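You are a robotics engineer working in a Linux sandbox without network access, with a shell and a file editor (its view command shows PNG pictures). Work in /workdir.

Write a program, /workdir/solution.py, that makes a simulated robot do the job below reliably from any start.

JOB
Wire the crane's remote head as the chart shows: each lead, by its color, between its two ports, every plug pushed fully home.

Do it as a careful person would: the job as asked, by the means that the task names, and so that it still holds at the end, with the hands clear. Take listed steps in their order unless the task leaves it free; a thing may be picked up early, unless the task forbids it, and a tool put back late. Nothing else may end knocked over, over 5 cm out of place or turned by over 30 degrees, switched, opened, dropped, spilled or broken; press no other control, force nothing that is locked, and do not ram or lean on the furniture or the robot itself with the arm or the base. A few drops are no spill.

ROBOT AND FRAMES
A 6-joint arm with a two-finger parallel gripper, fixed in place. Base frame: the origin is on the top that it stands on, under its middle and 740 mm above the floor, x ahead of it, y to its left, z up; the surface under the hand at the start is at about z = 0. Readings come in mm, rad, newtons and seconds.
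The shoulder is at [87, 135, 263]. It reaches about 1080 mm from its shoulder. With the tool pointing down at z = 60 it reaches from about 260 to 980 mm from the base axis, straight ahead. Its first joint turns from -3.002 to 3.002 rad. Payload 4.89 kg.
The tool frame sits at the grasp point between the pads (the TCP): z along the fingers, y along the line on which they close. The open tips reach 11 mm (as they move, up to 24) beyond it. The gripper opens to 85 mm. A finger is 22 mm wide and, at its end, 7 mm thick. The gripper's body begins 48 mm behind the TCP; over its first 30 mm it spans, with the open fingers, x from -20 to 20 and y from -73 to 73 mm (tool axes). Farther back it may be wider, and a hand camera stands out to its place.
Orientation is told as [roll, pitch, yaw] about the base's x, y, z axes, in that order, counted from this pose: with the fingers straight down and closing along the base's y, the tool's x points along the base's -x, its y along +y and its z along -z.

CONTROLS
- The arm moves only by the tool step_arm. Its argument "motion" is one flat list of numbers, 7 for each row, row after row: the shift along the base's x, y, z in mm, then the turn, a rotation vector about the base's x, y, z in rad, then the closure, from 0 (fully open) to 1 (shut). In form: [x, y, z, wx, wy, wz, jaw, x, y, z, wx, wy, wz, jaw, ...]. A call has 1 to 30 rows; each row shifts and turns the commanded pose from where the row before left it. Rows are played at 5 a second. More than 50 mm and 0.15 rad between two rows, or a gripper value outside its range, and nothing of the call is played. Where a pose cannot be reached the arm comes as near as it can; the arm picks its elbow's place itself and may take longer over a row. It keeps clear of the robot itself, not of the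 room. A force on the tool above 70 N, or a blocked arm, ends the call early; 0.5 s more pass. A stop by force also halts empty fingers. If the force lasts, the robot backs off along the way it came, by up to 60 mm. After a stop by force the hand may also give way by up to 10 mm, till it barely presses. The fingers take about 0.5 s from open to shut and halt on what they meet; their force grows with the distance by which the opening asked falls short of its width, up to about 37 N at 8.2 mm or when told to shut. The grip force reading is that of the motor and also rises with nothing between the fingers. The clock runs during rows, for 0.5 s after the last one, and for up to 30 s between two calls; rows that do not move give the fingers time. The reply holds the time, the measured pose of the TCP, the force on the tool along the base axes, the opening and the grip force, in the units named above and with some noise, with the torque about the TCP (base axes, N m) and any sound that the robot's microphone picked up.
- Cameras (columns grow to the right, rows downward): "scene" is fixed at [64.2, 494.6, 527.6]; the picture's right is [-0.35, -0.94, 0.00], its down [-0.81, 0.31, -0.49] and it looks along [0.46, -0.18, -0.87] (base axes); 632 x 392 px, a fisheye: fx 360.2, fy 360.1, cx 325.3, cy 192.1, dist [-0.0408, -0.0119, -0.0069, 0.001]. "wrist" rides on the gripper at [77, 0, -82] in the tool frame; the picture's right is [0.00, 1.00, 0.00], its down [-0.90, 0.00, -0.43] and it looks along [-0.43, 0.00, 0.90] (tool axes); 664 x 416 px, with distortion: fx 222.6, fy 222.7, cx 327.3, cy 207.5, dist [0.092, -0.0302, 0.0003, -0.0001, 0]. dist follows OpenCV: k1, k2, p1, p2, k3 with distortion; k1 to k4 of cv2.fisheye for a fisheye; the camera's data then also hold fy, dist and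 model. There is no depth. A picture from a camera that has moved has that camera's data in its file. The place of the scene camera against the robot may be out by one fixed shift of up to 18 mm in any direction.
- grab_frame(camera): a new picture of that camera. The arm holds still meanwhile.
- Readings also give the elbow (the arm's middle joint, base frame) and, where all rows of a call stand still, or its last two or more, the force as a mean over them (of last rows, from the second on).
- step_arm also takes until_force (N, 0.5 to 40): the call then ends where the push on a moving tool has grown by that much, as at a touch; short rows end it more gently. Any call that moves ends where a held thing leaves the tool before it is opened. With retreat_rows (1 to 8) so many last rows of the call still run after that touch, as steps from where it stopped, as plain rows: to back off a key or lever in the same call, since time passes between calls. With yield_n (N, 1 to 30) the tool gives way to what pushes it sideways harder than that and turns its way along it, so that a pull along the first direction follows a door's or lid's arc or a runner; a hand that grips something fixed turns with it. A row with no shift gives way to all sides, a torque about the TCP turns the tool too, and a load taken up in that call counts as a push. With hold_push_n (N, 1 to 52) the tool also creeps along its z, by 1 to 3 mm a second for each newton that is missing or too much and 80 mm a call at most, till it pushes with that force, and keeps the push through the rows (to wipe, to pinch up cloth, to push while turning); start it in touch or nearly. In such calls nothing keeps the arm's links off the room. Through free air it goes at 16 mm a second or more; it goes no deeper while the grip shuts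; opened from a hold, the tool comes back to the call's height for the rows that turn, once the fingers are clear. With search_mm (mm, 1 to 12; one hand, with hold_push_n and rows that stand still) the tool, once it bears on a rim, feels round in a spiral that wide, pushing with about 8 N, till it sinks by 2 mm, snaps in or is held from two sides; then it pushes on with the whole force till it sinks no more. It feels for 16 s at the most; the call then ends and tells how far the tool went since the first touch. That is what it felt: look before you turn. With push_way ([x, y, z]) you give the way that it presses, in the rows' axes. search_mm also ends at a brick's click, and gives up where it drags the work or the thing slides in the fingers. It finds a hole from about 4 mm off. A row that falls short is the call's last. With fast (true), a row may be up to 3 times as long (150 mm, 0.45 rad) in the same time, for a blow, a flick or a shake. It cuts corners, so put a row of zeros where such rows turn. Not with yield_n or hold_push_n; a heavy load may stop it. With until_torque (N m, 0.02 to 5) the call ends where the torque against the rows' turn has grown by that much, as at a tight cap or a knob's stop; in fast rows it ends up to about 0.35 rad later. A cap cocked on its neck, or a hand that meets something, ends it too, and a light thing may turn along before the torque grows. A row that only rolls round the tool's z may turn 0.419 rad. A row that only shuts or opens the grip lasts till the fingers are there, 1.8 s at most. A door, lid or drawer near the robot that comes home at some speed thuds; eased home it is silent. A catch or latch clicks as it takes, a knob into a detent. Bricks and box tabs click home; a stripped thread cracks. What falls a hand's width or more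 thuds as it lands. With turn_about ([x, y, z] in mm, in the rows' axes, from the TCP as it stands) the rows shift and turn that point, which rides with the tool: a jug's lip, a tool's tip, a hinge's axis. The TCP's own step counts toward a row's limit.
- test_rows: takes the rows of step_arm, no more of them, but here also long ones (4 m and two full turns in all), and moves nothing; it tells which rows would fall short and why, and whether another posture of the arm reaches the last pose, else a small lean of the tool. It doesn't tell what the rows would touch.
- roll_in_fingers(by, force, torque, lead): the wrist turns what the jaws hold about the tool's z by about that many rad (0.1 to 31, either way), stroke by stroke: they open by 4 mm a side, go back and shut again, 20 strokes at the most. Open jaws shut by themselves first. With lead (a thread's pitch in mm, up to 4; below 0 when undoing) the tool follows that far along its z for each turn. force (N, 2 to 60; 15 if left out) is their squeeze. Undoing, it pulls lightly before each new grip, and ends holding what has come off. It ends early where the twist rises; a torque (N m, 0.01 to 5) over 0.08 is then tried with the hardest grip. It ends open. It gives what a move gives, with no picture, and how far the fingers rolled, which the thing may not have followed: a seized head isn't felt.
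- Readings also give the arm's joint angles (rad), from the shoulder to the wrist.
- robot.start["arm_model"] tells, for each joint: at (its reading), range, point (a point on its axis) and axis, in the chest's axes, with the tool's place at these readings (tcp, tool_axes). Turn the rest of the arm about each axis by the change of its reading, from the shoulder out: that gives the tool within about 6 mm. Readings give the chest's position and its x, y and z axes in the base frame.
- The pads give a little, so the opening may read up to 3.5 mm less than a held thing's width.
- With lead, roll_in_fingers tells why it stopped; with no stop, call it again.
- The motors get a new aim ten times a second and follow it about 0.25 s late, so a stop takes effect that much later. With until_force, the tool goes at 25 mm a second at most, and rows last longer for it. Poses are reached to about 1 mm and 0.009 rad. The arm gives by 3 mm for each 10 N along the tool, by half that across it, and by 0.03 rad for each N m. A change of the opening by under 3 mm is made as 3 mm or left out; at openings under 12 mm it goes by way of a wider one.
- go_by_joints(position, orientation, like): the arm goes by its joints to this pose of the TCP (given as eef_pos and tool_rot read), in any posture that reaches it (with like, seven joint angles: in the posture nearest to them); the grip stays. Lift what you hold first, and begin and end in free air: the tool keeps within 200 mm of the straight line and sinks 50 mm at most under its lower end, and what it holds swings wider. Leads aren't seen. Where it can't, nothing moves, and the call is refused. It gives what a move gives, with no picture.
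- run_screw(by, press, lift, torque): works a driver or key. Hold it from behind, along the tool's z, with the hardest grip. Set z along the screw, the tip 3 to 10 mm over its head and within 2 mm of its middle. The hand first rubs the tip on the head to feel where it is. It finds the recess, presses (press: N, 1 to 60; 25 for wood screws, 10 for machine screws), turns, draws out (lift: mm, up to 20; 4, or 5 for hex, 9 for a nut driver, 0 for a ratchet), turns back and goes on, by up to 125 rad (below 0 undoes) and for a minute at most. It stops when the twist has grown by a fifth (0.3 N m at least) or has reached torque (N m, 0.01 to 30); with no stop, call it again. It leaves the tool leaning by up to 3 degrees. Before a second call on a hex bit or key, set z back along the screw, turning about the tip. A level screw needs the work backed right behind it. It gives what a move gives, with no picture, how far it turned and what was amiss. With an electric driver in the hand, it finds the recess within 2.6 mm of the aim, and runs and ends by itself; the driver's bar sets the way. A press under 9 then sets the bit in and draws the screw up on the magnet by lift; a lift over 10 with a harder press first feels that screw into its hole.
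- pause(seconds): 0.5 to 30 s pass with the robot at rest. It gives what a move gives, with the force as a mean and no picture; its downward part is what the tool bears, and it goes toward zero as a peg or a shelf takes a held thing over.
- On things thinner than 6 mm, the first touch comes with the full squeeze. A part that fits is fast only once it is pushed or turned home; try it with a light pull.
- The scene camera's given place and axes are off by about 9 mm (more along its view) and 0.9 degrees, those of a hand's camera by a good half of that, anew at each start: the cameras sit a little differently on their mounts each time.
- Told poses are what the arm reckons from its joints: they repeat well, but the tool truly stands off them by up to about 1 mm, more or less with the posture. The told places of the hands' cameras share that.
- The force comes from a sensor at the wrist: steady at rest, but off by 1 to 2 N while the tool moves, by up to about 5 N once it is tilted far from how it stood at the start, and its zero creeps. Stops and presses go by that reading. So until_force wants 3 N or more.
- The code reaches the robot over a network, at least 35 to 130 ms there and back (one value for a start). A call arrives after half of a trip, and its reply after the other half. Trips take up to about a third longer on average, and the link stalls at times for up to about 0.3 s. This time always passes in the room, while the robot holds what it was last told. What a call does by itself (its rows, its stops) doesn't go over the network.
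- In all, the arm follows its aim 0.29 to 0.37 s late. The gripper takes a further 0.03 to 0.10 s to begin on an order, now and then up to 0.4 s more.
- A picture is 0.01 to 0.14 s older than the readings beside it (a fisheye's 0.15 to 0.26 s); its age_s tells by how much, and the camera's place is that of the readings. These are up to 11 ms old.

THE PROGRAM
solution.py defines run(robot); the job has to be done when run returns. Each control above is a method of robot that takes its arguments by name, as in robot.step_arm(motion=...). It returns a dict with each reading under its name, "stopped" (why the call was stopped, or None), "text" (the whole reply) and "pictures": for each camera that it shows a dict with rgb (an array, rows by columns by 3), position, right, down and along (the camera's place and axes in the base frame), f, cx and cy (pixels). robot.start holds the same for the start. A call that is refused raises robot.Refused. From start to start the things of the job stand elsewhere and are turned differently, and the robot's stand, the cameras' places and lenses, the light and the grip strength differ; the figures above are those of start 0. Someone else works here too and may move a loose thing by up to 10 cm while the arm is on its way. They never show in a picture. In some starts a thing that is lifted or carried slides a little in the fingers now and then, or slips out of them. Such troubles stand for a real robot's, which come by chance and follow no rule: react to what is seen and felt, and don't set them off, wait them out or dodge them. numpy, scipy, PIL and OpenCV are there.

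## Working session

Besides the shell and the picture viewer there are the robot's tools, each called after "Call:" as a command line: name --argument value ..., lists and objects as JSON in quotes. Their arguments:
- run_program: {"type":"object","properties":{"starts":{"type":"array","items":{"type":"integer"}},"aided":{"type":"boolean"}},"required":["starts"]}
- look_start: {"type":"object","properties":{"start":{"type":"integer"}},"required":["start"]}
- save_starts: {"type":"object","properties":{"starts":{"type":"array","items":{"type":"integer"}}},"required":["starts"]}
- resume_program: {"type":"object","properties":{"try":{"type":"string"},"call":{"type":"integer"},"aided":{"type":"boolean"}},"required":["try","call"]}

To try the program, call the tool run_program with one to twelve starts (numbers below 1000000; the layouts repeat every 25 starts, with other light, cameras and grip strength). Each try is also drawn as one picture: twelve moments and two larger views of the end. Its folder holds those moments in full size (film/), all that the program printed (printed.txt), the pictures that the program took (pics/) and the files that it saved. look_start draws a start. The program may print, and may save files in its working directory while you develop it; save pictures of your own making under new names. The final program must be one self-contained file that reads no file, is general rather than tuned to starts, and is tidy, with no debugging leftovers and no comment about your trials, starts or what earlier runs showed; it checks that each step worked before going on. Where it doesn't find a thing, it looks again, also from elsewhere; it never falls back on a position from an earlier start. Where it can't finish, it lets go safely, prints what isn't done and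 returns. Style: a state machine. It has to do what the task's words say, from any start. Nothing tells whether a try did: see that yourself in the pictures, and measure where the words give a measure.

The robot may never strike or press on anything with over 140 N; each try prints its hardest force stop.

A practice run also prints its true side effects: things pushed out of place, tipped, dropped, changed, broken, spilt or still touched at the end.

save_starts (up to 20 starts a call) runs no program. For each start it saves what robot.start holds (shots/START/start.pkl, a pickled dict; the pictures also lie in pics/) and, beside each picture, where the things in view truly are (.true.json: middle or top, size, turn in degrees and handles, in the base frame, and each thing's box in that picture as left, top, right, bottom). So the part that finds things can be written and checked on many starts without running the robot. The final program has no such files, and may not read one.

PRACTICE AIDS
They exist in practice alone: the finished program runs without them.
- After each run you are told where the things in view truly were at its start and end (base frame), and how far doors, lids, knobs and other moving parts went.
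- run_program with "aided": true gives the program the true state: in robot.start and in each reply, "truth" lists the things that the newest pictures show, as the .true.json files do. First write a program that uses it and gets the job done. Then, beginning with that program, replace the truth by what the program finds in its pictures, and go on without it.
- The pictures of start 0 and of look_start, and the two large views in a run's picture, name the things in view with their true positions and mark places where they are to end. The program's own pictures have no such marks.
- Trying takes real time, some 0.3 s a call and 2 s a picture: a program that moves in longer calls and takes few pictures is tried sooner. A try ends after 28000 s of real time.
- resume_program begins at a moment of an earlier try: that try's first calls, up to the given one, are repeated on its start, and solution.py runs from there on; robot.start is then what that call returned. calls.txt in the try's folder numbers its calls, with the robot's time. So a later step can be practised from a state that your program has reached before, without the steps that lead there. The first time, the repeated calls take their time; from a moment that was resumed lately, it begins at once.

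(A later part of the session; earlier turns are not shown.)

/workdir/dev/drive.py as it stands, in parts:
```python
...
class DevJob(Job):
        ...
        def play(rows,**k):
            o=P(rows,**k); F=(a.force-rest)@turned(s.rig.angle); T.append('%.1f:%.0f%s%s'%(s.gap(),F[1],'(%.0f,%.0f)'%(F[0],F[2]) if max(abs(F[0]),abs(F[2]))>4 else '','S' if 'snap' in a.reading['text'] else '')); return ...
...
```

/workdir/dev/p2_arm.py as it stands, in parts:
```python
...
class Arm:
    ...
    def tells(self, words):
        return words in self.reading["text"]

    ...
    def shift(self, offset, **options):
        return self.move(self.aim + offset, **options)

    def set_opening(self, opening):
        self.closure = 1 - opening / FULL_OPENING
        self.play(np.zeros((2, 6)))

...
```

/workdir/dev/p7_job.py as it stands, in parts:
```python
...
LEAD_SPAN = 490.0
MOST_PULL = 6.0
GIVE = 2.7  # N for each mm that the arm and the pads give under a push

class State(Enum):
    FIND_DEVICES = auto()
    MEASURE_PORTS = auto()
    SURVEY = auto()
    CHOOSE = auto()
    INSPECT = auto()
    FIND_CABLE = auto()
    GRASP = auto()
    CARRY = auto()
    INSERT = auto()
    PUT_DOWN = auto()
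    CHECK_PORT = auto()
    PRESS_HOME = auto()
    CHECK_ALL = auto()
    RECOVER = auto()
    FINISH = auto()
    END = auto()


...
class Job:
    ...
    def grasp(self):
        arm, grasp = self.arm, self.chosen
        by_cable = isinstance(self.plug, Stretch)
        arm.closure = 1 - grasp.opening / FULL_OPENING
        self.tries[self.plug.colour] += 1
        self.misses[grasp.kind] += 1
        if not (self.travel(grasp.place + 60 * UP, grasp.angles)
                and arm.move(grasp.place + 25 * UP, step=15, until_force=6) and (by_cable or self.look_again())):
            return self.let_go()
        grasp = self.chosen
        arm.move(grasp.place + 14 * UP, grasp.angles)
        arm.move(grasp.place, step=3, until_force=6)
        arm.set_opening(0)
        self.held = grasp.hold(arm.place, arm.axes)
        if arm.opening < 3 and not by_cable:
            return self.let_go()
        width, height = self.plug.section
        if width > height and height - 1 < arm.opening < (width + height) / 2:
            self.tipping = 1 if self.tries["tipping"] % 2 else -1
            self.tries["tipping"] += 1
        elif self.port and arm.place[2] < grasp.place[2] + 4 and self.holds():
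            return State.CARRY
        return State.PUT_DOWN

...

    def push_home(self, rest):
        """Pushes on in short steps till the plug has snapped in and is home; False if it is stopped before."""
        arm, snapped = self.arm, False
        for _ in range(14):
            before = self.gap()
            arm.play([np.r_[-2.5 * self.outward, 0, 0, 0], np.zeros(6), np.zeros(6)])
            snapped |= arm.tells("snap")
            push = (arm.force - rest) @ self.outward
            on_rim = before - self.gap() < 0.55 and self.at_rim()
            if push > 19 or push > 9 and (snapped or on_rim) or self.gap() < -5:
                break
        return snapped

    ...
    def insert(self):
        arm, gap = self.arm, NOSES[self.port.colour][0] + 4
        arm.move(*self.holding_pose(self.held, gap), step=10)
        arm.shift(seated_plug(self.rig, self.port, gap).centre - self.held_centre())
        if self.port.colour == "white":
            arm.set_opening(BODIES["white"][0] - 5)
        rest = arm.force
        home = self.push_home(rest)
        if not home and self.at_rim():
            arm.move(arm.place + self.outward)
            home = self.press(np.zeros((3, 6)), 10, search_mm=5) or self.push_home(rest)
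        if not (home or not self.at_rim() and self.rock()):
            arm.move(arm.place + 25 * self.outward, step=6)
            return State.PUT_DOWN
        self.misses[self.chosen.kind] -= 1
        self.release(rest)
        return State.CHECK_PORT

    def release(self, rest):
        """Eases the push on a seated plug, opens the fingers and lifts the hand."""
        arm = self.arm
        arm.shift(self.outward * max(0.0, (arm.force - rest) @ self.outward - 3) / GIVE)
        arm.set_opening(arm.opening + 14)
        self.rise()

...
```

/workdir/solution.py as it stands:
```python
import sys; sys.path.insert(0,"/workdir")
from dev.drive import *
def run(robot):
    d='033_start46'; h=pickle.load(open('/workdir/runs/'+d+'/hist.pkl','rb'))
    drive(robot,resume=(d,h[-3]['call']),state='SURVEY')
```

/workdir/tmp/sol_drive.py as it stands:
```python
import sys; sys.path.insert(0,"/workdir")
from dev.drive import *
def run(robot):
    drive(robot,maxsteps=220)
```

```bash
cd /workdir && python - <<'E'
def sub(f,a,b,n=1):
    s=open(f).read(); assert s.count(a)>=1,(f,a); open(f,'w').write(s.replace(a,b,n))
J='dev/p7_job.py'
sub(J,'''                arm.set_opening(0)
                if arm.opening > min(plug.section) - 2:
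                    arm.shift(-9 * self.outward, step=1.5, until_force=15)
                self.release(rest)
''','''                arm.set_opening(PUSHING_GRIPS[port.colour])
                for _ in range(4):
                    if arm.opening < min(plug.section) - 2 or self.nudge(rest) > 13:
                        break
                self.release(rest)
''')
sub(J,'''        if self.port.colour == "white":
            arm.set_opening(BODIES["white"][0] - 5)
''','''        if opening := PUSHING_GRIPS[self.port.colour]:
            arm.set_opening(opening)
''')
sub(J,'''    def push_home(self, rest):''','''    def nudge(self, rest):
        """Goes a short step toward the port; gives the push, counted from the force at rest."""
        self.arm.play([np.r_[-2.5 * self.outward, 0, 0, 0], np.zeros(6), np.zeros(6)])
        return (self.arm.force - rest) @ self.outward

    def push_home(self, rest):''')
sub(J,'''        arm, snapped = self.arm, False
''','''        snapped = False
''')
sub(J,'''            arm.play([np.r_[-2.5 * self.outward, 0, 0, 0], np.zeros(6), np.zeros(6)])
            snapped |= arm.tells("snap")
            push = (arm.force - rest) @ self.outward
''','''            push = self.nudge(rest)
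            snapped |= self.arm.tells("snap")
''')
sub(J,'MOST_PULL = 6.0\n','PUSHING_GRIPS = {"red": 0, "green": 0, "blue": 0, "white": 16}  # the broad plug chatters in the hardest grip\nMOST_PULL = 6.0\n')
E
sed -i 's/033_start46/033_start71/' solution.py
```

```text
(no output)
```

Call:
resume_program --try "033_start71" --call 455 --aided true

```text
start 71: the program ran to its end; ended at 908 s after 91 calls; force stops 0; side effects: none; picture: runs/036_start71/film.png
truly, at the start (base frame, mm): red lead middle [767.0, 287.0, 3.0]; red plug middle [664.0, 335.0, 7.0], turned 75.0 degrees; red plug middle [650.0, 285.0, 7.0], turned 75.0 degrees; green lead middle [691.0, 365.0, 3.0]; green plug middle [586.0, 436.0, 7.0], turned 59.0 degrees; green plug middle [560.0, 391.0, 7.0], turned 59.0 degrees; blue lead middle [291.0, 346.0, 4.0]; blue plug middle [374.0, 446.0, 7.0], turned -55.0 degrees; blue plug middle [409.0, 407.0, 7.0], turned -50.0 degrees; white lead middle [264.0, 309.0, 6.0]; white plug middle [378.0, 339.0, 7.0], turned -84.0 degrees; white plug middle [373.0, 286.0, 7.0], turned -86.0 degrees
truly, at the end (base frame, mm): red lead middle [749.0, 350.0, 22.0]; red plug middle [700.0, 241.0, 40.0], turned 180.0 degrees; red plug middle [805.0, 241.0, 40.0], turned 180.0 degrees; green lead middle [556.0, 361.0, 19.0]; green plug middle [485.0, 239.0, 40.0], turned 180.0 degrees; green plug middle [640.0, 239.0, 40.0], turned -180.0 degrees; blue lead middle [503.0, 362.0, 20.0]; blue plug middle [580.0, 240.0, 40.0], turned -180.0 degrees; blue plug middle [425.0, 239.0, 40.0], turned 180.0 degrees; white lead middle [309.0, 349.0, 18.0]; white plug middle [365.0, 242.0, 40.0], turned -180.0 degrees; white plug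 middle [250.0, 242.0, 39.0], turned 180.0 degrees; wiring chart middle [520.0, -19.0, 183.0], turned 180.0 degrees
 | 8 {}
```

```bash
cd /workdir && grep PRESS_HOME runs/036_start71/moves.txt | tail -42 | cut -c1-250 | sed 's/PRESS_HOME//; s/q7 .*//' | awk 'NR<11||NR>20'
```

```text
481  t 814.4 3 {} [580.9, 250.5, 106.9] [0.0, -0.002, -1.571] F [0.2, -0.1, -0.2] w 28.9 0.0 
482  t 817.3 8 {'until_force': 5} [580.2, 250.2, 57.3] [0.0, -0.002, -1.571] F [0.1, -0.3, -0.2] w 28.9 0.0 
483  t 818.7 2 {} [580.2, 250.2, 57.2] [0.0, -0.002, -1.571] F [0.4, 0.4, 0.2] w 15.2 29.1 
484  t 820.1 3 {} [580.1, 250.1, 57.4] [0.0, 0.003, -1.569] F [0.2, 6.6, -0.2] w 15.2 29.1 
485  t 821.5 3 {} [580.3, 248.2, 57.8] [0.0, 0.007, -1.569] F [0.3, 9.2, 0.2] w 15.2 28.9 
486  t 822.9 3 {} [580.3, 248.0, 58.0] [0.0, 0.014, -1.569] F [-0.5, 16.1, 0.1] w 15.2 29.0 
487  t 824.1 2 {} [580.4, 248.2, 57.6] [-0.002, 0.002, -1.571] F [-1.1, 3.2, 1.2] w 14.8 28.5 
488  t 825.5 2 {} [580.5, 247.5, 57.5] [-0.002, 0.0, -1.571] F [0.4, 0.0, -0.4] w 28.9 0.2 
489  t 827.0 4 {} [580.1, 248.3, 110.0] [0.0, 0.0, -1.571] F [0.1, -0.1, 0.0] w 28.9 0.1 
490  t 828.6 4 {} [485.8, 250.5, 107.0] [0.0, 0.0, -1.571] F [0.3, -0.2, -0.2] w 28.9 0.0 
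501  t 847.0 3 {} [425.3, 250.0, 57.1] [0.002, 0.007, -1.573] F [0.3, 7.4, -0.1] w 15.2 28.5 
502  t 848.4 3 {} [425.2, 249.6, 57.3] [0.002, 0.014, -1.571] F [0.6, 15.3, -0.2] w 14.8 28.6 
503  t 849.6 2 {} [425.2, 249.8, 57.1] [0.0, 0.005, -1.572] F [-0.9, 3.5, -0.1] w 14.8 28.8 
504  t 851.0 2 {} [425.6, 249.8, 57.3] [0.004, -0.003, -1.573] F [0.1, 0.3, 0.4] w 28.9 0.0 
505  t 852.5 4 {} [424.9, 249.7, 110.2] [0.004, -0.003, -1.573] F [0.4, 0.0, -0.1] w 28.9 0.2 
506  t 853.9 3 {} [365.8, 249.8, 107.7] [0.005, -0.003, -1.573] F [0.7, 0.1, -0.2] w 34.7 0.1 
507  t 857.0 8 {'until_force': 5} [366.0, 250.0, 57.4] [0.0, 0.002, -1.566] F [0.0, 0.1, 0.2] w 34.7 0.0 
508  t 858.3 2 {} [365.6, 250.1, 57.3] [0.0, 0.002, -1.567] F [-0.3, 0.4, -0.1] w 21.1 16.3 
509  t 859.7 3 {} [365.5, 249.9, 57.5] [0.0, 0.009, -1.566] F [0.2, 8.0, 0.2] w 21.1 16.5 
510  t 861.1 3 {} [365.6, 249.6, 57.7] [-0.002, 0.016, -1.567] F [-2.3, 14.4, 0.3] w 21.1 16.4 
511  t 862.3 2 {} [365.5, 249.9, 57.4] [0.0, 0.005, -1.567] F [-0.2, 1.0, 0.2] w 21.1 16.9 
512  t 863.7 2 {} [365.5, 249.9, 57.4] [0.0, 0.005, -1.565] F [-0.1, 0.1, 0.0] w 35.1 0.1 
513  t 865.3 4 {} [365.6, 249.3, 110.0] [0.0, -0.005, -1.567] F [0.4, -0.2, 0.1] w 35.1 0.2 
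514  t 866.9 4 {} [249.9, 250.0, 107.0] [0.0, -0.005, -1.567] F [0.5, -0.2, 0.1] w 35.1 0.0 
515  t 869.8 8 {'until_force': 5} [250.4, 250.3, 57.4] [-0.003, 0.0, -1.572] F [-0.2, 0.0, 0.1] w 35.1 0.1 
516  t 871.2 2 {} [250.4, 250.5, 57.3] [-0.003, 0.002, -1.572] F [-1.4, -1.3, -0.2] w 20.7 16.9 
517  t 872.6 3 {} [250.3, 249.5, 57.0] [-0.003, 0.007, -1.573] F [1.7, 8.0, 0.4] w 20.7 16.6 
518  t 874.0 3 {} [250.1, 248.6, 57.0] [-0.005, 0.013, -1.573] F [-3.3, 10.4, 3.1] w 20.7 16.7 
519  t 875.4 3 {} [250.3, 247.3, 57.8] [-0.005, 0.018, -1.572] F [-2.8, 16.8, -0.1] w 20.7 16.5 
520  t 876.6 2 {} [250.2, 247.6, 57.5] [-0.004, 0.003, -1.571] F [0.5, 1.3, 0.0] w 20.7 16.7 
521  t 878.0 2 {} [250.2, 247.6, 57.5] [-0.004, 0.003, -1.571] F [0.3, 0.1, 0.0] w 35.1 0.1 
522  t 879.6 4 {} [250.2, 247.5, 109.9] [-0.004, 0.003, -1.571] F [0.5, 0.0, -0.1] w 35.1 0.0 
```

```bash
cd /workdir && sed -i 's/self.nudge(rest) > 13/self.nudge(rest) > 17/' dev/p7_job.py && cp tmp/sol_drive.py solution.py
```

```text
(no output)
```

Call:
run_program --starts '[129,134,126,135,138,146,147,130,140,144,145,149]' --aided true

```text
start 129: the program ran to its end; ended at 2142 s after 1353 calls; force stops 0; side effects: none; picture: runs/037_start129/film.png
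truly, at the start (base frame, mm): red lead middle [827.0, 310.0, 3.0]; red plug middle [735.0, 379.0, 7.0], turned 66.0 degrees; red plug middle [714.0, 331.0, 7.0], turned 66.0 degrees; green lead middle [711.0, 384.0, 3.0]; green plug middle [582.0, 410.0, 7.0], turned 90.0 degrees; green plug middle [582.0, 358.0, 7.0], turned 90.0 degrees; blue lead middle [261.0, 356.0, 3.0]; blue plug middle [389.0, 387.0, 7.0], turned -88.0 degrees; blue plug middle [391.0, 335.0, 7.0], turned -88.0 degrees; white lead middle [400.0, 334.0, 3.0]; white plug middle [514.0, 349.0, 7.0], turned -96.0 degrees; white plug middle [509.0, 298.0, 7.0], turned -95.0 degrees; wiring chart middle [541.0, -20.0, 183.0], turned 180.0 degrees
truly, at the end (base frame, mm): red lead middle [752.0, 350.0, 22.0]; red plug middle [700.0, 241.0, 40.0], turned 180.0 degrees; red plug middle [805.0, 241.0, 40.0], turned 180.0 degrees; green lead middle [564.0, 362.0, 19.0]; green plug middle [485.0, 239.0, 40.0], turned -180.0 degrees; green plug middle [640.0, 239.0, 40.0], turned -180.0 degrees; blue lead middle [504.0, 361.0, 20.0]; blue plug middle [580.0, 239.0, 40.0], turned -180.0 degrees; blue plug middle [425.0, 239.0, 40.0], turned -180.0 degrees; white lead middle [289.0, 433.0, 7.0]; white plug middle [332.0, 335.0, 7.0], turned -175.0 degrees; white plug middle [276.0, 311.0, 7.0], turned -172.0 degrees; wiring chart middle [541.0, -20.0, 183.0], turned 180.0 degrees
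R R W G G hook B^ b:bad W B b:POPPED w:? w:tug w:mv w:tug w:mv w:POPPED W^ w:POPPED W! w:? w:tug w:mv w:POPPED w:snag w:POPPED W^ W w:POPPED w:tug w:mv w:tug w:mv w:tug w:mv w:? w:tug w:mv w:POPPED w:tug w:mv w:POPPED w:notug | 6 {'pop': 6, 'thud': 1}

start 134: the program ran to its end; ended at 696 s after 456 calls; force stops 0; side effects: none; picture: runs/037_start134/film.png
truly, at the start (base frame, mm): red lead middle [259.0, -840.0, 12.0]; red plug middle [317.0, -756.0, 6.0], turned -37.0 degrees; red plug middle [276.0, -724.0, 6.0], turned -37.0 degrees; green lead middle [370.0, -769.0, 3.0]; green plug middle [462.0, -676.0, 7.0], turned -33.0 degrees; green plug middle [419.0, -647.0, 7.0], turned -33.0 degrees; blue lead middle [396.0, -440.0, 3.0]; blue plug middle [335.0, -504.0, 7.0], turned 170.0 degrees; blue plug middle [284.0, -495.0, 7.0], turned 170.0 degrees; white lead middle [359.0, -318.0, 3.0]; white plug middle [358.0, -433.0, 6.0], turned 166.0 degrees; white plug middle [308.0, -421.0, 6.0], turned 166.0 degrees; wiring chart middle [-19.0, -570.0, 183.0], turned 90.0 degrees
truly, at the end (base frame, mm): red lead middle [346.0, -783.0, 26.0]; red plug middle [241.0, -750.0, 40.0], turned 90.0 degrees; red plug middle [241.0, -855.0, 40.0], turned 90.0 degrees; green lead middle [362.0, -616.0, 19.0]; green plug middle [239.0, -535.0, 40.0], turned 90.0 degrees; green plug middle [239.0, -690.0, 40.0], turned 90.0 degrees; blue lead middle [267.0, -589.0, 27.0]; blue plug middle [239.0, -630.0, 40.0], turned 90.0 degrees; blue plug middle [240.0, -475.0, 40.0], turned 90.0 degrees; white lead middle [349.0, -357.0, 21.0]; white plug middle [242.0, -415.0, 40.0], turned 90.0 degrees; white plug middle [242.0, -300.0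, 40.0], turned 90.0 degrees; wiring chart middle [-19.0, -570.0, 183.0], turned 90.0 degrees
R R W W srch rock B B G G | 8 {}

start 126: the program ran to its end; ended at 832 s after 524 calls; force stops 0; side effects: none; picture: runs/037_start126/film.png
truly, at the start (base frame, mm): red lead middle [246.0, -721.0, 3.0]; red plug middle [238.0, -606.0, 7.0], turned 17.0 degrees; red plug middle [188.0, -622.0, 7.0], turned 17.0 degrees; green lead middle [394.0, -791.0, 3.0]; green plug middle [392.0, -659.0, 7.0], turned 12.0 degrees; green plug middle [341.0, -670.0, 7.0], turned 12.0 degrees; blue lead middle [323.0, -379.0, 3.0]; blue plug middle [301.0, -508.0, 7.0], turned 159.0 degrees; blue plug middle [253.0, -490.0, 7.0], turned 159.0 degrees; white lead middle [335.0, -470.0, 10.0]; white plug middle [349.0, -583.0, 7.0], turned 169.0 degrees; white plug middle [298.0, -573.0, 7.0], turned 169.0 degrees
truly, at the end (base frame, mm): red lead middle [250.0, -803.0, 22.0]; red plug middle [141.0, -750.0, 40.0], turned 90.0 degrees; red plug middle [141.0, -855.0, 40.0], turned 90.0 degrees; green lead middle [262.0, -614.0, 20.0]; green plug middle [140.0, -535.0, 40.0], turned 90.0 degrees; green plug middle [139.0, -690.0, 40.0], turned 90.0 degrees; blue lead middle [262.0, -551.0, 21.0]; blue plug middle [139.0, -630.0, 40.0], turned 90.0 degrees; blue plug middle [139.0, -475.0, 40.0], turned 90.0 degrees; white lead middle [247.0, -349.0, 24.0]; white plug middle [142.0, -415.0, 40.0], turned 90.0 degrees; white plug middle [142.0, -300.0, 39.0], turned 90.0 degrees; wiring chart middle [-119.0, -570.0, 183.0], turned 90.0 degrees
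R R W w:? G w:? G w:? B srch rock w:noins srch rock W B | 8 {}

start 135: the program ran to its end; ended at 115 s after 60 calls; force stops 0; side effects: none; picture: runs/037_start135/film.png
truly, at the start (base frame, mm): red lead middle [293.0, -830.0, 3.0]; red plug middle [363.0, -744.0, 7.0], turned -33.0 degrees; red plug middle [320.0, -716.0, 7.0], turned -33.0 degrees; green lead middle [350.0, -709.0, 7.0]; green plug middle [334.0, -639.0, 7.0], turned -28.0 degrees; green plug middle [288.0, -614.0, 7.0], turned -28.0 degrees; blue lead middle [449.0, -298.0, 3.0]; blue plug middle [450.0, -429.0, 7.0], turned 169.0 degrees; blue plug middle [399.0, -419.0, 7.0], turned 169.0 degrees; white lead middle [389.0, -459.0, 3.0]; white plug middle [359.0, -570.0, 6.0], turned 152.0 degrees; white plug middle [313.0, -546.0, 6.0], turned 152.0 degrees
truly, at the end (base frame, mm): red lead middle [293.0, -830.0, 3.0]; red plug middle [363.0, -744.0, 7.0], turned -33.0 degrees; red plug middle [320.0, -716.0, 7.0], turned -33.0 degrees; green lead middle [350.0, -709.0, 7.0]; green plug middle [334.0, -639.0, 7.0], turned -28.0 degrees; green plug middle [288.0, -614.0, 7.0], turned -28.0 degrees; blue lead middle [449.0, -298.0, 3.0]; blue plug middle [450.0, -429.0, 7.0], turned 169.0 degrees; blue plug middle [399.0, -419.0, 7.0], turned 169.0 degrees; white lead middle [389.0, -459.0, 3.0]; white plug middle [359.0, -570.0, 6.0], turned 152.0 degrees; white plug middle [313.0, -546.0, 6.0], turned 152.0 degrees
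:recal :refind :recal :refind | 0 {}

start 138: the program ran to its end; ended at 700 s after 461 calls; force stops 0; side effects: none; picture: runs/037_start138/film.png
truly, at the start (base frame, mm): red lead middle [330.0, -724.0, 3.0]; red plug middle [362.0, -613.0, 7.0], turned -3.0 degrees; red plug middle [310.0, -610.0, 7.0], turned -3.0 degrees; green lead middle [520.0, -769.0, 3.0]; green plug middle [493.0, -640.0, 7.0], turned 23.0 degrees; green plug middle [445.0, -661.0, 7.0], turned 23.0 degrees; blue lead middle [393.0, -357.0, 4.0]; blue plug middle [362.0, -477.0, 7.0], turned 150.0 degrees; blue plug middle [323.0, -471.0, 7.0], turned 160.0 degrees; white lead middle [434.0, -450.0, 5.0]; white plug middle [468.0, -565.0, 7.0], turned -175.0 degrees; white plug middle [416.0, -558.0, 7.0], turned -173.0 degrees; wiring chart middle [-19.0, -570.0, 183.0], turned 90.0 degrees
truly, at the end (base frame, mm): red lead middle [350.0, -803.0, 22.0]; red plug middle [241.0, -750.0, 40.0], turned 90.0 degrees; red plug middle [241.0, -855.0, 40.0], turned 90.0 degrees; green lead middle [362.0, -614.0, 21.0]; green plug middle [239.0, -535.0, 40.0], turned 90.0 degrees; green plug middle [239.0, -690.0, 40.0], turned 90.0 degrees; blue lead middle [362.0, -552.0, 20.0]; blue plug middle [239.0, -630.0, 40.0], turned 90.0 degrees; blue plug middle [240.0, -475.0, 40.0], turned 90.0 degrees; white lead middle [348.0, -359.0, 19.0]; white plug middle [242.0, -415.0, 40.0], turned 90.0 degrees; white plug middle [242.0, -300.0, 40.0], turned 90.0 degrees
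R R hook W^ W B B G G | 8 {}

start 146: the program ran to its end; ended at 1037 s after 633 calls; force stops 0; side effects: none; picture: runs/037_start146/film.png
truly, at the start (base frame, mm): red lead middle [766.0, 287.0, 3.0]; red plug middle [664.0, 335.0, 7.0], turned 75.0 degrees; red plug middle [650.0, 285.0, 7.0], turned 75.0 degrees; green lead middle [691.0, 365.0, 3.0]; green plug middle [586.0, 436.0, 7.0], turned 59.0 degrees; green plug middle [559.0, 391.0, 7.0], turned 59.0 degrees; blue lead middle [291.0, 346.0, 4.0]; blue plug middle [374.0, 446.0, 7.0], turned -55.0 degrees; blue plug middle [409.0, 407.0, 7.0], turned -50.0 degrees; white lead middle [264.0, 309.0, 6.0]; white plug middle [378.0, 339.0, 7.0], turned -84.0 degrees; white plug middle [373.0, 286.0, 7.0], turned -86.0 degrees; wiring chart middle [520.0, -18.0, 183.0], turned -180.0 degrees
truly, at the end (base frame, mm): red lead middle [726.0, 343.0, 23.0]; red plug middle [700.0, 242.0, 40.0], turned -180.0 degrees; red plug middle [805.0, 242.0, 40.0], turned -180.0 degrees; green lead middle [592.0, 353.0, 19.0]; green plug middle [485.0, 240.0, 40.0], turned -180.0 degrees; green plug middle [640.0, 240.0, 40.0], turned 180.0 degrees; blue lead middle [465.0, 346.0, 27.0]; blue plug middle [425.0, 240.0, 40.0], turned -180.0 degrees; blue plug middle [580.0, 240.0, 40.0], turned -180.0 degrees; white lead middle [338.0, 340.0, 24.0]; white plug middle [365.0, 242.0, 40.0], turned 180.0 degrees; white plug middle [250.0, 242.0, 39.0], turned 180.0 degrees
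r:? R^ R hook W^ rock W G G b:lost b:POPPED b:bad srch rock w:noins W B B | 8 {'pop': 1, 'thud': 1}

start 147: the program ran to its end; ended at 884 s after 554 calls; force stops 0; side effects: none; picture: runs/037_start147/film.png
truly, at the start (base frame, mm): red lead middle [364.0, -764.0, 3.0]; red plug middle [344.0, -647.0, 7.0], turned 36.0 degrees; red plug middle [302.0, -678.0, 7.0], turned 36.0 degrees; green lead middle [421.0, -855.0, 3.0]; green plug middle [467.0, -732.0, 7.0], turned -9.0 degrees; green plug middle [415.0, -723.0, 7.0], turned -9.0 degrees; blue lead middle [401.0, -347.0, 4.0]; blue plug middle [404.0, -478.0, 7.0], turned 170.0 degrees; blue plug middle [353.0, -469.0, 7.0], turned 168.0 degrees; white lead middle [367.0, -459.0, 3.0]; white plug middle [384.0, -572.0, 7.0], turned 175.0 degrees; white plug middle [332.0, -568.0, 7.0], turned 175.0 degrees; wiring chart middle [-18.0, -586.0, 183.0], turned 89.0 degrees
truly, at the end (base frame, mm): red lead middle [346.0, -821.0, 21.0]; red plug middle [241.0, -750.0, 40.0], turned 90.0 degrees; red plug middle [241.0, -855.0, 40.0], turned 90.0 degrees; green lead middle [362.0, -614.0, 20.0]; green plug middle [239.0, -535.0, 40.0], turned 90.0 degrees; green plug middle [239.0, -690.0, 40.0], turned 90.0 degrees; blue lead middle [361.0, -551.0, 19.0]; blue plug middle [239.0, -630.0, 40.0], turned 90.0 degrees; blue plug middle [239.0, -475.0, 40.0], turned 90.0 degrees; white lead middle [349.0, -357.0, 21.0]; white plug middle [242.0, -415.0, 40.0], turned 90.0 degrees; white plug middle [242.0, -300.0, 40.0], turned 90.0 degrees; wiring chart middle [-18.0, -586.0, 183.0], turned 89.0 degrees
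srch r:noins R R W G G B^ w:? B w:tug w:mv W | 8 {}

start 130: the program ran to its end; ended at 851 s after 548 calls; force stops 0; side effects: none; picture: runs/037_start130/film.png
truly, at the start (base frame, mm): red lead middle [678.0, 345.0, 4.0]; red plug middle [563.0, 357.0, 7.0], turned 95.0 degrees; red plug middle [571.0, 306.0, 7.0], turned 96.0 degrees; green lead middle [671.0, 359.0, 4.0]; green plug middle [581.0, 453.0, 7.0], turned 61.0 degrees; green plug middle [548.0, 410.0, 7.0], turned 53.0 degrees; blue lead middle [252.0, 334.0, 3.0]; blue plug middle [341.0, 430.0, 7.0], turned -54.0 degrees; blue plug middle [371.0, 388.0, 7.0], turned -54.0 degrees; white lead middle [347.0, 342.0, 4.0]; white plug middle [462.0, 364.0, 7.0], turned -98.0 degrees; white plug middle [455.0, 312.0, 7.0], turned -98.0 degrees
truly, at the end (base frame, mm): red lead middle [752.0, 350.0, 22.0]; red plug middle [700.0, 242.0, 40.0], turned -180.0 degrees; red plug middle [805.0, 242.0, 40.0], turned -180.0 degrees; green lead middle [564.0, 362.0, 20.0]; green plug middle [485.0, 240.0, 40.0], turned 180.0 degrees; green plug middle [640.0, 240.0, 40.0], turned -180.0 degrees; blue lead middle [450.0, 319.0, 47.0]; blue plug middle [580.0, 240.0, 40.0], turned 0.0 degrees; blue plug middle [425.0, 240.0, 40.0], turned -180.0 degrees; white lead middle [284.0, 324.0, 25.0]; white plug middle [365.0, 242.0, 40.0], turned 180.0 degrees; white plug middle [250.0, 242.0, 41.0], turned 180.0 degrees; wiring chart middle [520.0, -18.0, 183.0], turned -180.0 degrees
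R R W G srch B^ w:? w:bad W G b:tip b:tip B | 8 {}

start 140: the program ran to its end; ended at 924 s after 587 calls; force stops 0; side effects: none; picture: runs/037_start140/film.png
truly, at the start (base frame, mm): red lead middle [303.0, -865.0, 3.0]; red plug middle [379.0, -778.0, 6.0], turned -28.0 degrees; red plug middle [333.0, -754.0, 6.0], turned -28.0 degrees; green lead middle [433.0, -835.0, 3.0]; green plug middle [456.0, -706.0, 7.0], turned 1.0 degrees; green plug middle [404.0, -707.0, 7.0], turned 1.0 degrees; blue lead middle [283.0, -381.0, 4.0]; blue plug middle [353.0, -484.0, 7.0], turned -146.0 degrees; blue plug middle [310.0, -513.0, 7.0], turned -146.0 degrees; white lead middle [305.0, -495.0, 3.0]; white plug middle [336.0, -606.0, 6.0], turned -178.0 degrees; white plug middle [284.0, -608.0, 6.0], turned -178.0 degrees; wiring chart middle [-19.0, -570.0, 183.0], turned 90.0 degrees
truly, at the end (base frame, mm): red lead middle [350.0, -803.0, 22.0]; red plug middle [241.0, -750.0, 40.0], turned 90.0 degrees; red plug middle [241.0, -855.0, 40.0], turned 90.0 degrees; green lead middle [362.0, -615.0, 20.0]; green plug middle [239.0, -535.0, 40.0], turned 90.0 degrees; green plug middle [239.0, -690.0, 40.0], turned 90.0 degrees; blue lead middle [358.0, -553.0, 17.0]; blue plug middle [239.0, -630.0, 40.0], turned 90.0 degrees; blue plug middle [239.0, -475.0, 40.0], turned 90.0 degrees; white lead middle [275.0, -349.0, 42.0]; white plug middle [242.0, -300.0, 40.0], turned -90.0 degrees; white plug middle [242.0, -415.0, 40.0], turned -90.0 degrees; wiring chart middle [-19.0, -570.0, 183.0], turned 90.0 degrees
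R srch rock R srch rock w:noins w:miss w:tip rock W G G B^ W B | 8 {}

start 144: the program ran to its end; ended at 703 s after 459 calls; force stops 0; side effects: none; picture: runs/037_start144/film.png
truly, at the start (base frame, mm): red lead middle [290.0, -826.0, 3.0]; red plug middle [341.0, -723.0, 6.0], turned -14.0 degrees; red plug middle [290.0, -710.0, 6.0], turned -14.0 degrees; green lead middle [464.0, -822.0, 3.0]; green plug middle [478.0, -691.0, 7.0], turned 5.0 degrees; green plug middle [426.0, -696.0, 7.0], turned 5.0 degrees; blue lead middle [324.0, -346.0, 3.0]; blue plug middle [402.0, -444.0, 7.0], turned -143.0 degrees; blue plug middle [361.0, -475.0, 7.0], turned -143.0 degrees; white lead middle [371.0, -498.0, 7.0]; white plug middle [339.0, -599.0, 6.0], turned 147.0 degrees; white plug middle [295.0, -571.0, 6.0], turned 147.0 degrees
truly, at the end (base frame, mm): red lead middle [349.0, -802.0, 22.0]; red plug middle [240.0, -750.0, 40.0], turned 90.0 degrees; red plug middle [241.0, -855.0, 40.0], turned 90.0 degrees; green lead middle [347.0, -635.0, 44.0]; green plug middle [238.0, -535.0, 40.0], turned 90.0 degrees; green plug middle [239.0, -690.0, 40.0], turned 90.0 degrees; blue lead middle [360.0, -563.0, 20.0]; blue plug middle [239.0, -630.0, 40.0], turned 90.0 degrees; blue plug middle [238.0, -475.0, 40.0], turned 90.0 degrees; white lead middle [342.0, -359.0, 19.0]; white plug middle [240.0, -415.0, 40.0], turned 90.0 degrees; white plug middle [241.0, -300.0, 39.0], turned 90.0 degrees
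R R W W G srch rock G B B | 8 {}

start 145: the program ran to its end; ended at 754 s after 461 calls; force stops 0; side effects: none; picture: runs/037_start145/film.png
truly, at the start (base frame, mm): red lead middle [682.0, 269.0, 5.0]; red plug middle [587.0, 322.0, 7.0], turned 65.0 degrees; red plug middle [565.0, 275.0, 7.0], turned 65.0 degrees; green lead middle [816.0, 358.0, 3.0]; green plug middle [704.0, 428.0, 7.0], turned 70.0 degrees; green plug middle [686.0, 379.0, 7.0], turned 70.0 degrees; blue lead middle [330.0, 379.0, 4.0]; blue plug middle [444.0, 436.0, 7.0], turned -83.0 degrees; blue plug middle [465.0, 387.0, 7.0], turned -79.0 degrees; white lead middle [372.0, 352.0, 3.0]; white plug middle [486.0, 333.0, 7.0], turned -113.0 degrees; white plug middle [465.0, 285.0, 7.0], turned -113.0 degrees; wiring chart middle [605.0, -14.0, 183.0], turned 178.0 degrees
truly, at the end (base frame, mm): red lead middle [733.0, 345.0, 28.0]; red plug middle [700.0, 242.0, 40.0], turned -142.0 degrees; red plug middle [805.0, 242.0, 40.0], turned -180.0 degrees; green lead middle [599.0, 346.0, 16.0]; green plug middle [485.0, 240.0, 40.0], turned 180.0 degrees; green plug middle [640.0, 240.0, 40.0], turned 180.0 degrees; blue lead middle [501.0, 362.0, 20.0]; blue plug middle [580.0, 240.0, 40.0], turned -180.0 degrees; blue plug middle [425.0, 240.0, 40.0], turned 180.0 degrees; white lead middle [307.0, 349.0, 20.0]; white plug middle [365.0, 242.0, 39.0], turned -180.0 degrees; white plug middle [250.0, 242.0, 40.0], turned 180.0 degrees; wiring chart middle [605.0, -14.0, 183.0], turned 178.0 degrees
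W rock W R G^ srch R G B B | 8 {}

start 149: the program ran to its end; ended at 835 s after 568 calls; force stops 0; side effects: none; picture: runs/037_start149/film.png
truly, at the start (base frame, mm): red lead middle [819.0, -398.0, 3.0]; red plug middle [733.0, -321.0, 7.0], turned 61.0 degrees; red plug middle [708.0, -367.0, 7.0], turned 61.0 degrees; green lead middle [835.0, -257.0, 3.0]; green plug middle [775.0, -140.0, 7.0], turned 39.0 degrees; green plug middle [734.0, -172.0, 7.0], turned 39.0 degrees; blue lead middle [533.0, 15.0, 3.0]; blue plug middle [637.0, -66.0, 7.0], turned -139.0 degrees; blue plug middle [598.0, -100.0, 7.0], turned -139.0 degrees; white lead middle [495.0, -65.0, 3.0]; white plug middle [573.0, -150.0, 7.0], turned -151.0 degrees; white plug middle [528.0, -175.0, 7.0], turned -151.0 degrees; wiring chart middle [331.0, -431.0, 183.0], turned 135.0 degrees
truly, at the end (base frame, mm): red lead middle [744.0, -321.0, 22.0]; red plug middle [630.0, -360.0, 40.0], turned 135.0 degrees; red plug middle [704.0, -434.0, 40.0], turned 135.0 degrees; green lead middle [619.0, -178.0, 21.0]; green plug middle [477.0, -209.0, 40.0], turned 135.0 degrees; green plug middle [586.0, -319.0, 40.0], turned 135.0 degrees; blue lead middle [575.0, -135.0, 20.0]; blue plug middle [544.0, -276.0, 40.0], turned 135.0 degrees; blue plug middle [435.0, -167.0, 40.0], turned 135.0 degrees; white lead middle [429.0, -7.0, 20.0]; white plug middle [394.0, -123.0, 39.0], turned 135.0 degrees; white plug middle [312.0, -42.0, 40.0], turned 135.0 degrees; wiring chart middle [331.0, -431.0, 183.0], turned 135.0 degrees
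R R srch rock w:noins rock w:noins W W B B G G | 8 {}
```

```bash
cd /workdir && ls dev tmp | head -100 && wc -l dev/p*.py && cat runs/037_start135/printed.txt | head -50 && ls runs/037_start135/pics | head -50
```

```text
dev:
__pycache__
drive.py
lib.py
p1_base.py
p2_arm.py
p3_rig.py
p4_ports.py
p5_plugs.py
p6_hand.py
p7_job.py
xa.py
xb.py

tmp:
a1.py
a2.py
a3.py
a4.py
a5.py
a6.py
a7.py
a8.py
a9.py
b1.py
b2.py
b3.py
b4.py
b5.py
b6.py
b7.py
build.sh
c1.py
c2.py
c3.py
c4.py
cal.pkl
cal0.npy
cam.py
d1.py
d2.py
d3.py
dep.py
fl.py
fl2.py
g.png
g1.png
g2.png
grid.py
lg.py
m0.png
m1.png
m2.png
m3.png
m4.png
mont.py
mont2.py
mos.py
pm.py
se.py
sol_drive.py
sol_roll.py
sv.py
t1.py
t2.py
t3.py
t4.py
t5.py
tr.py
tr2.py
trace_proto.py
v.py
wv.py
  111 dev/p1_base.py
  123 dev/p2_arm.py
   64 dev/p3_rig.py
  104 dev/p4_ports.py
  294 dev/p5_plugs.py
  191 dev/p6_hand.py
  607 dev/p7_job.py
 1494 total
:recal :refind :recal :refind | 0 {}
000_scene.json
000_scene.png
000_wrist.json
000_wrist.png
004_wrist.json
004_wrist.png
006_wrist.json
006_wrist.png
009_wrist.json
009_wrist.png
011_wrist.json
011_wrist.png
014_wrist.json
014_wrist.png
016_wrist.json
016_wrist.png
019_wrist.json
019_wrist.png
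021_wrist.json
021_wrist.png
023_wrist.json
023_wrist.png
030_wrist.json
030_wrist.png
033_wrist.json
033_wrist.png
035_wrist.json
035_wrist.png
038_wrist.json
038_wrist.png
041_wrist.json
041_wrist.png
043_wrist.json
043_wrist.png
046_wrist.json
046_wrist.png
048_wrist.json
048_wrist.png
051_wrist.json
051_wrist.png
053_wrist.json
053_wrist.png
056_wrist.json
056_wrist.png
058_wrist.json
058_wrist.png
060_wrist.json
060_wrist.png
067_wrist.json
067_wrist.png
```

```bash
cd /workdir && cat dev/p1*.py dev/p2*.py
```

```text
"""Wires the crane's remote head: four leads, eight plugs, each pushed home in its port.

Lengths are in mm and angles in rad. The rig frame has its origin on the table under the middle
of the controller's front, u along the row of devices toward the battery, v out of the fronts.
"""
from collections import Counter
from dataclasses import dataclass, replace
from enum import Enum, auto
from functools import cache
from itertools import product

import cv2
import numpy as np
from scipy.ndimage import distance_transform_edt
from scipy.optimize import least_squares
from scipy.spatial.transform import Rotation

UP = np.array([0.0, 0.0, 1.0])
TOOL_DOWN = np.diag([-1.0, 1.0, -1.0])
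FULL_OPENING = 85.0
SHOULDER = np.array([60.0, 0.0, 263.0])
UPPER_ARM, FOREARM, WRIST_OFFSET = 425.0, 392.0, 134.0
CAMERA_PLACE = np.array([77.0, 0.0, -82.0])
CAMERA_AXES = np.array([[0.0, -0.9026, -0.4305], [1.0, 0.0, 0.0], [0.0, -0.4305, 0.9026]])


def wrap(angle):
    return (angle + np.pi) % (2 * np.pi) - np.pi


def heading(angle):
    return np.array([np.cos(angle), np.sin(angle), 0.0])


def turned(yaw, lean=0.0, roll=0.0):
    """Axes whose x points along yaw, raised by lean, and rolled about itself."""
    return Rotation.from_euler("ZYX", [yaw, -lean, roll]).as_matrix()


def ramp(value, low, high):
    return np.clip((value - low) / (high - low), 0.0, 1.0)


def finger_reach(opening):
    """How far the fingertips stand beyond the TCP."""
    return np.interp(opening, [0, 20, 40, 60, 75, 85], [24.0, 23.9, 22.6, 19.5, 15.2, 11.0])


# ---------------------------------------------------------------- camera


class View:
    """A wrist picture with the camera's pose, reckoned from the tool and the mount's error."""

    def __init__(self, picture, tcp, opening, mount):
        self.rgb = picture["rgb"]
        self.tcp = np.array(tcp, float)
        self.opening = opening
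        self.mount = mount
        told = np.array([picture["right"], picture["down"], picture["along"]]).T
        self.tool = Rotation.from_matrix(told @ CAMERA_AXES.T).as_matrix()
        self.focal = np.array([picture["f"], picture["fy"]])
        self.middle = np.array([picture["cx"], picture["cy"]])
        self.dist = np.array(picture["dist"], float)

    @property
    def place(self):
        return self.tcp + self.tool @ (CAMERA_PLACE + self.mount[:3])

    @property
    def camera_axes(self):
        return CAMERA_AXES @ cv2.Rodrigues(self.mount[3:])[0]

    def project_tool(self, points):
        """Pixels of points in the tool frame; those outside the lens's field go to (-99, -99)."""
        local = (points - CAMERA_PLACE - self.mount[:3]) @ self.camera_axes
        depth = np.maximum(local[..., 2], 1e-3)
        x, y = local[..., 0] / depth, local[..., 1] / depth
        square = x * x + y * y
        k1, k2, p1, p2, k3 = self.dist
        gain = 1 + square * (k1 + square * (k2 + square * k3))
        pixels = np.stack([x * gain + 2 * p1 * x * y + p2 * (square + 2 * x * x),
                           y * gain + 2 * p2 * x * y + p1 * (square + 2 * y * y)], -1)
        return np.where((square < 3.0)[..., None], pixels * self.focal + self.middle, -99.0)

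    def project(self, points):
        return self.project_tool((points - self.tcp) @ self.tool)

    def rays(self, pixels):
        """Directions in the base frame of a grid of pixels."""
        lens = np.array([[self.focal[0], 0, self.middle[0]], [0, self.focal[1], self.middle[1]], [0, 0, 1]])
        flat = cv2.undistortPoints(np.float64(pixels).reshape(-1, 1, 2), lens, self.dist).reshape(pixels.shape)
        return np.concatenate([flat, np.ones_like(flat[..., :1])], -1) @ (self.tool @ self.camera_axes).T

    def clear(self):
        """1 where the picture shows the room, 0 where the gripper may be in the way."""
        mask = np.ones(self.rgb.shape[:2], np.float32)
        outline = np.array([[-5, -6], [22, -6], [38, 10], [66, 48], [104, 56], [170, 84], [340, 165], [340, 250],
                            [self.opening / 2.5 - 14, 250], [-6, 55]])
        for side in (-1, 1):
            tip = self.project_tool(np.array([11, side * self.opening / 2, finger_reach(self.opening)]))
            cv2.fillPoly(mask, [np.int32(tip + outline * [side, 1])], 0)
        mask[-40:] = 0
        return mask


def sample(image, pixels, border=0.0):
    """The image's values at a row or a grid of pixels, interpolated."""
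    grid = np.float32(pixels).reshape(-1, pixels.shape[-2], 2)
    values = cv2.remap(image, grid, None, cv2.INTER_LINEAR, borderValue=(border,) * 3)
    return values.reshape(pixels.shape[:-1] + image.shape[2:])


# ---------------------------------------------------------------- arm


class Arm:
    """Moves the tool by place and (yaw, lean, roll), with the yaw counted without wrapping."""

    def __init__(self, robot):
        self.robot = robot
        self.reading = robot.start
        self.mount = np.zeros(6)
        self.closure = 1 - self.opening / FULL_OPENING
        self.aim = self.place
        self.aim_axes = self.axes
        self.angles = self.measured_angles()
        self.heard_pop = False

    @property
    def place(self):
        return np.array(self.reading["eef_pos"], float)

    @property
    def axes(self):
        return Rotation.from_euler("xyz", self.reading["tool_rot"]).as_matrix()

    @property
    def opening(self):
        return self.reading["grip_width"]

    @property
    def force(self):
        return np.array(self.reading["contact_force"], float)

    def measured_angles(self):
        first, *_, last = self.reading["joint angles"]
        yaw, dip, roll = Rotation.from_matrix(self.axes).as_euler("ZYX")
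        return np.array([first - last + wrap(yaw - first + last), -dip, roll])

    @staticmethod
    def free_yaw(place):
        """The yaw at which the last joint is in the middle of its range, with the tool at place."""
        x, y, _ = place - SHOULDER
        return np.arctan2(y, x) - np.arcsin(min(1.0, WRIST_OFFSET / np.hypot(x, y)))

    @staticmethod
    def yaw_near(yaw, place):
        middle = Arm.free_yaw(place)
        return middle + wrap(yaw - middle)

    def motion(self, rows):
        return np.c_[rows, np.full(len(rows), np.clip(self.closure, 0, 1))].ravel().tolist()

    def play(self, rows, **options):
        """Plays rows of shift and turn, and keeps track of the commanded pose; False if they were cut short."""
        rows = np.array(rows, float).reshape(-1, 6)
        self.reading = self.robot.step_arm(motion=self.motion(rows), **options)
        self.heard_pop |= self.tells("pop")
        begin = self.aim
        for row in rows:
            self.aim = self.aim + row[:3]
            self.aim_axes = Rotation.from_rotvec(row[3:]).as_matrix() @ self.aim_axes
        stopped = self.reading["stopped"] or "out of reach" * self.tells("out of reach")
        way = self.aim - begin
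        if "row's line" in stopped and way.any():
            self.aim = begin + way * np.dot(self.place - begin, way) / np.dot(way, way)
        lag = self.place - self.aim
        twist = Rotation.from_matrix(self.axes @ self.aim_axes.T).as_rotvec()
        share = 0.0
        if way.any() and np.linalg.norm(self.force) < 3:
            share = 0.25 if np.linalg.norm(lag) < 4 else 1.0
        if stopped and ("row's line" not in stopped or np.linalg.norm(lag) > 3 or rows[:, 3:].any()):
            share = 1.0
        self.aim = self.aim + share * lag
        self.aim_axes = Rotation.from_rotvec(share * twist).as_matrix() @ self.aim_axes
        return not stopped

    def tells(self, words):
        return words in self.reading["text"]

    @staticmethod
    def waypoints(start, goal, step, turn):
        """Poses (place and angles in one row) that lead evenly from start to goal."""
        way = goal - start
        count = int(max(np.linalg.norm(way[:3]) / step, np.abs(way[3:]).sum() / turn)) + 1
        return np.linspace(start, goal, count + 1)[1:]

    def rows_through(self, poses, most_turn):
        rows, at, axes = [], self.aim, self.aim_axes
        for pose in poses:
            spin = Rotation.from_matrix(turned(*pose[3:]) @ axes.T).as_rotvec()
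            spin *= min(1.0, most_turn / max(np.linalg.norm(spin), 1e-9))
            rows.append(np.r_[pose[:3] - at, spin])
            at, axes = pose[:3], Rotation.from_rotvec(spin).as_matrix() @ axes
        return rows

    def reaches(self, *poses):
        """Whether the arm could go through these pairs of place and angles."""
        stops = [np.r_[self.aim, self.angles]] + [np.concatenate(pose) for pose in poses]
        poses = np.concatenate([self.waypoints(start, goal, 400, 0.7) for start, goal in zip(stops, stops[1:])])
        return "fall short" not in self.robot.test_rows(motion=self.motion(self.rows_through(poses, 1.0)))["text"]

    def move(self, place, angles=None, step=40.0, turn=0.13, **options):
        """Goes straight to a pose; False if the move was cut short."""
        angles = self.angles if angles is None else np.pad(np.float64(angles), (0, 3 - len(angles)))
        poses = self.waypoints(np.r_[self.aim, self.angles], np.r_[place, angles], step, turn)
        for done in range(0, len(poses), 28):
            if not self.play(self.rows_through(poses[done:done + 28], 0.149) + [np.zeros(6)], **options):
                self.angles = self.measured_angles()
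                return False
        self.angles = angles
        return True

    def shift(self, offset, **options):
        return self.move(self.aim + offset, **options)

    def set_opening(self, opening):
        self.closure = 1 - opening / FULL_OPENING
        self.play(np.zeros((2, 6)))

    def look(self):
        picture = self.robot.grab_frame(camera="wrist")["pictures"]["wrist"]
        return View(picture, self.place, self.opening, self.mount)
```

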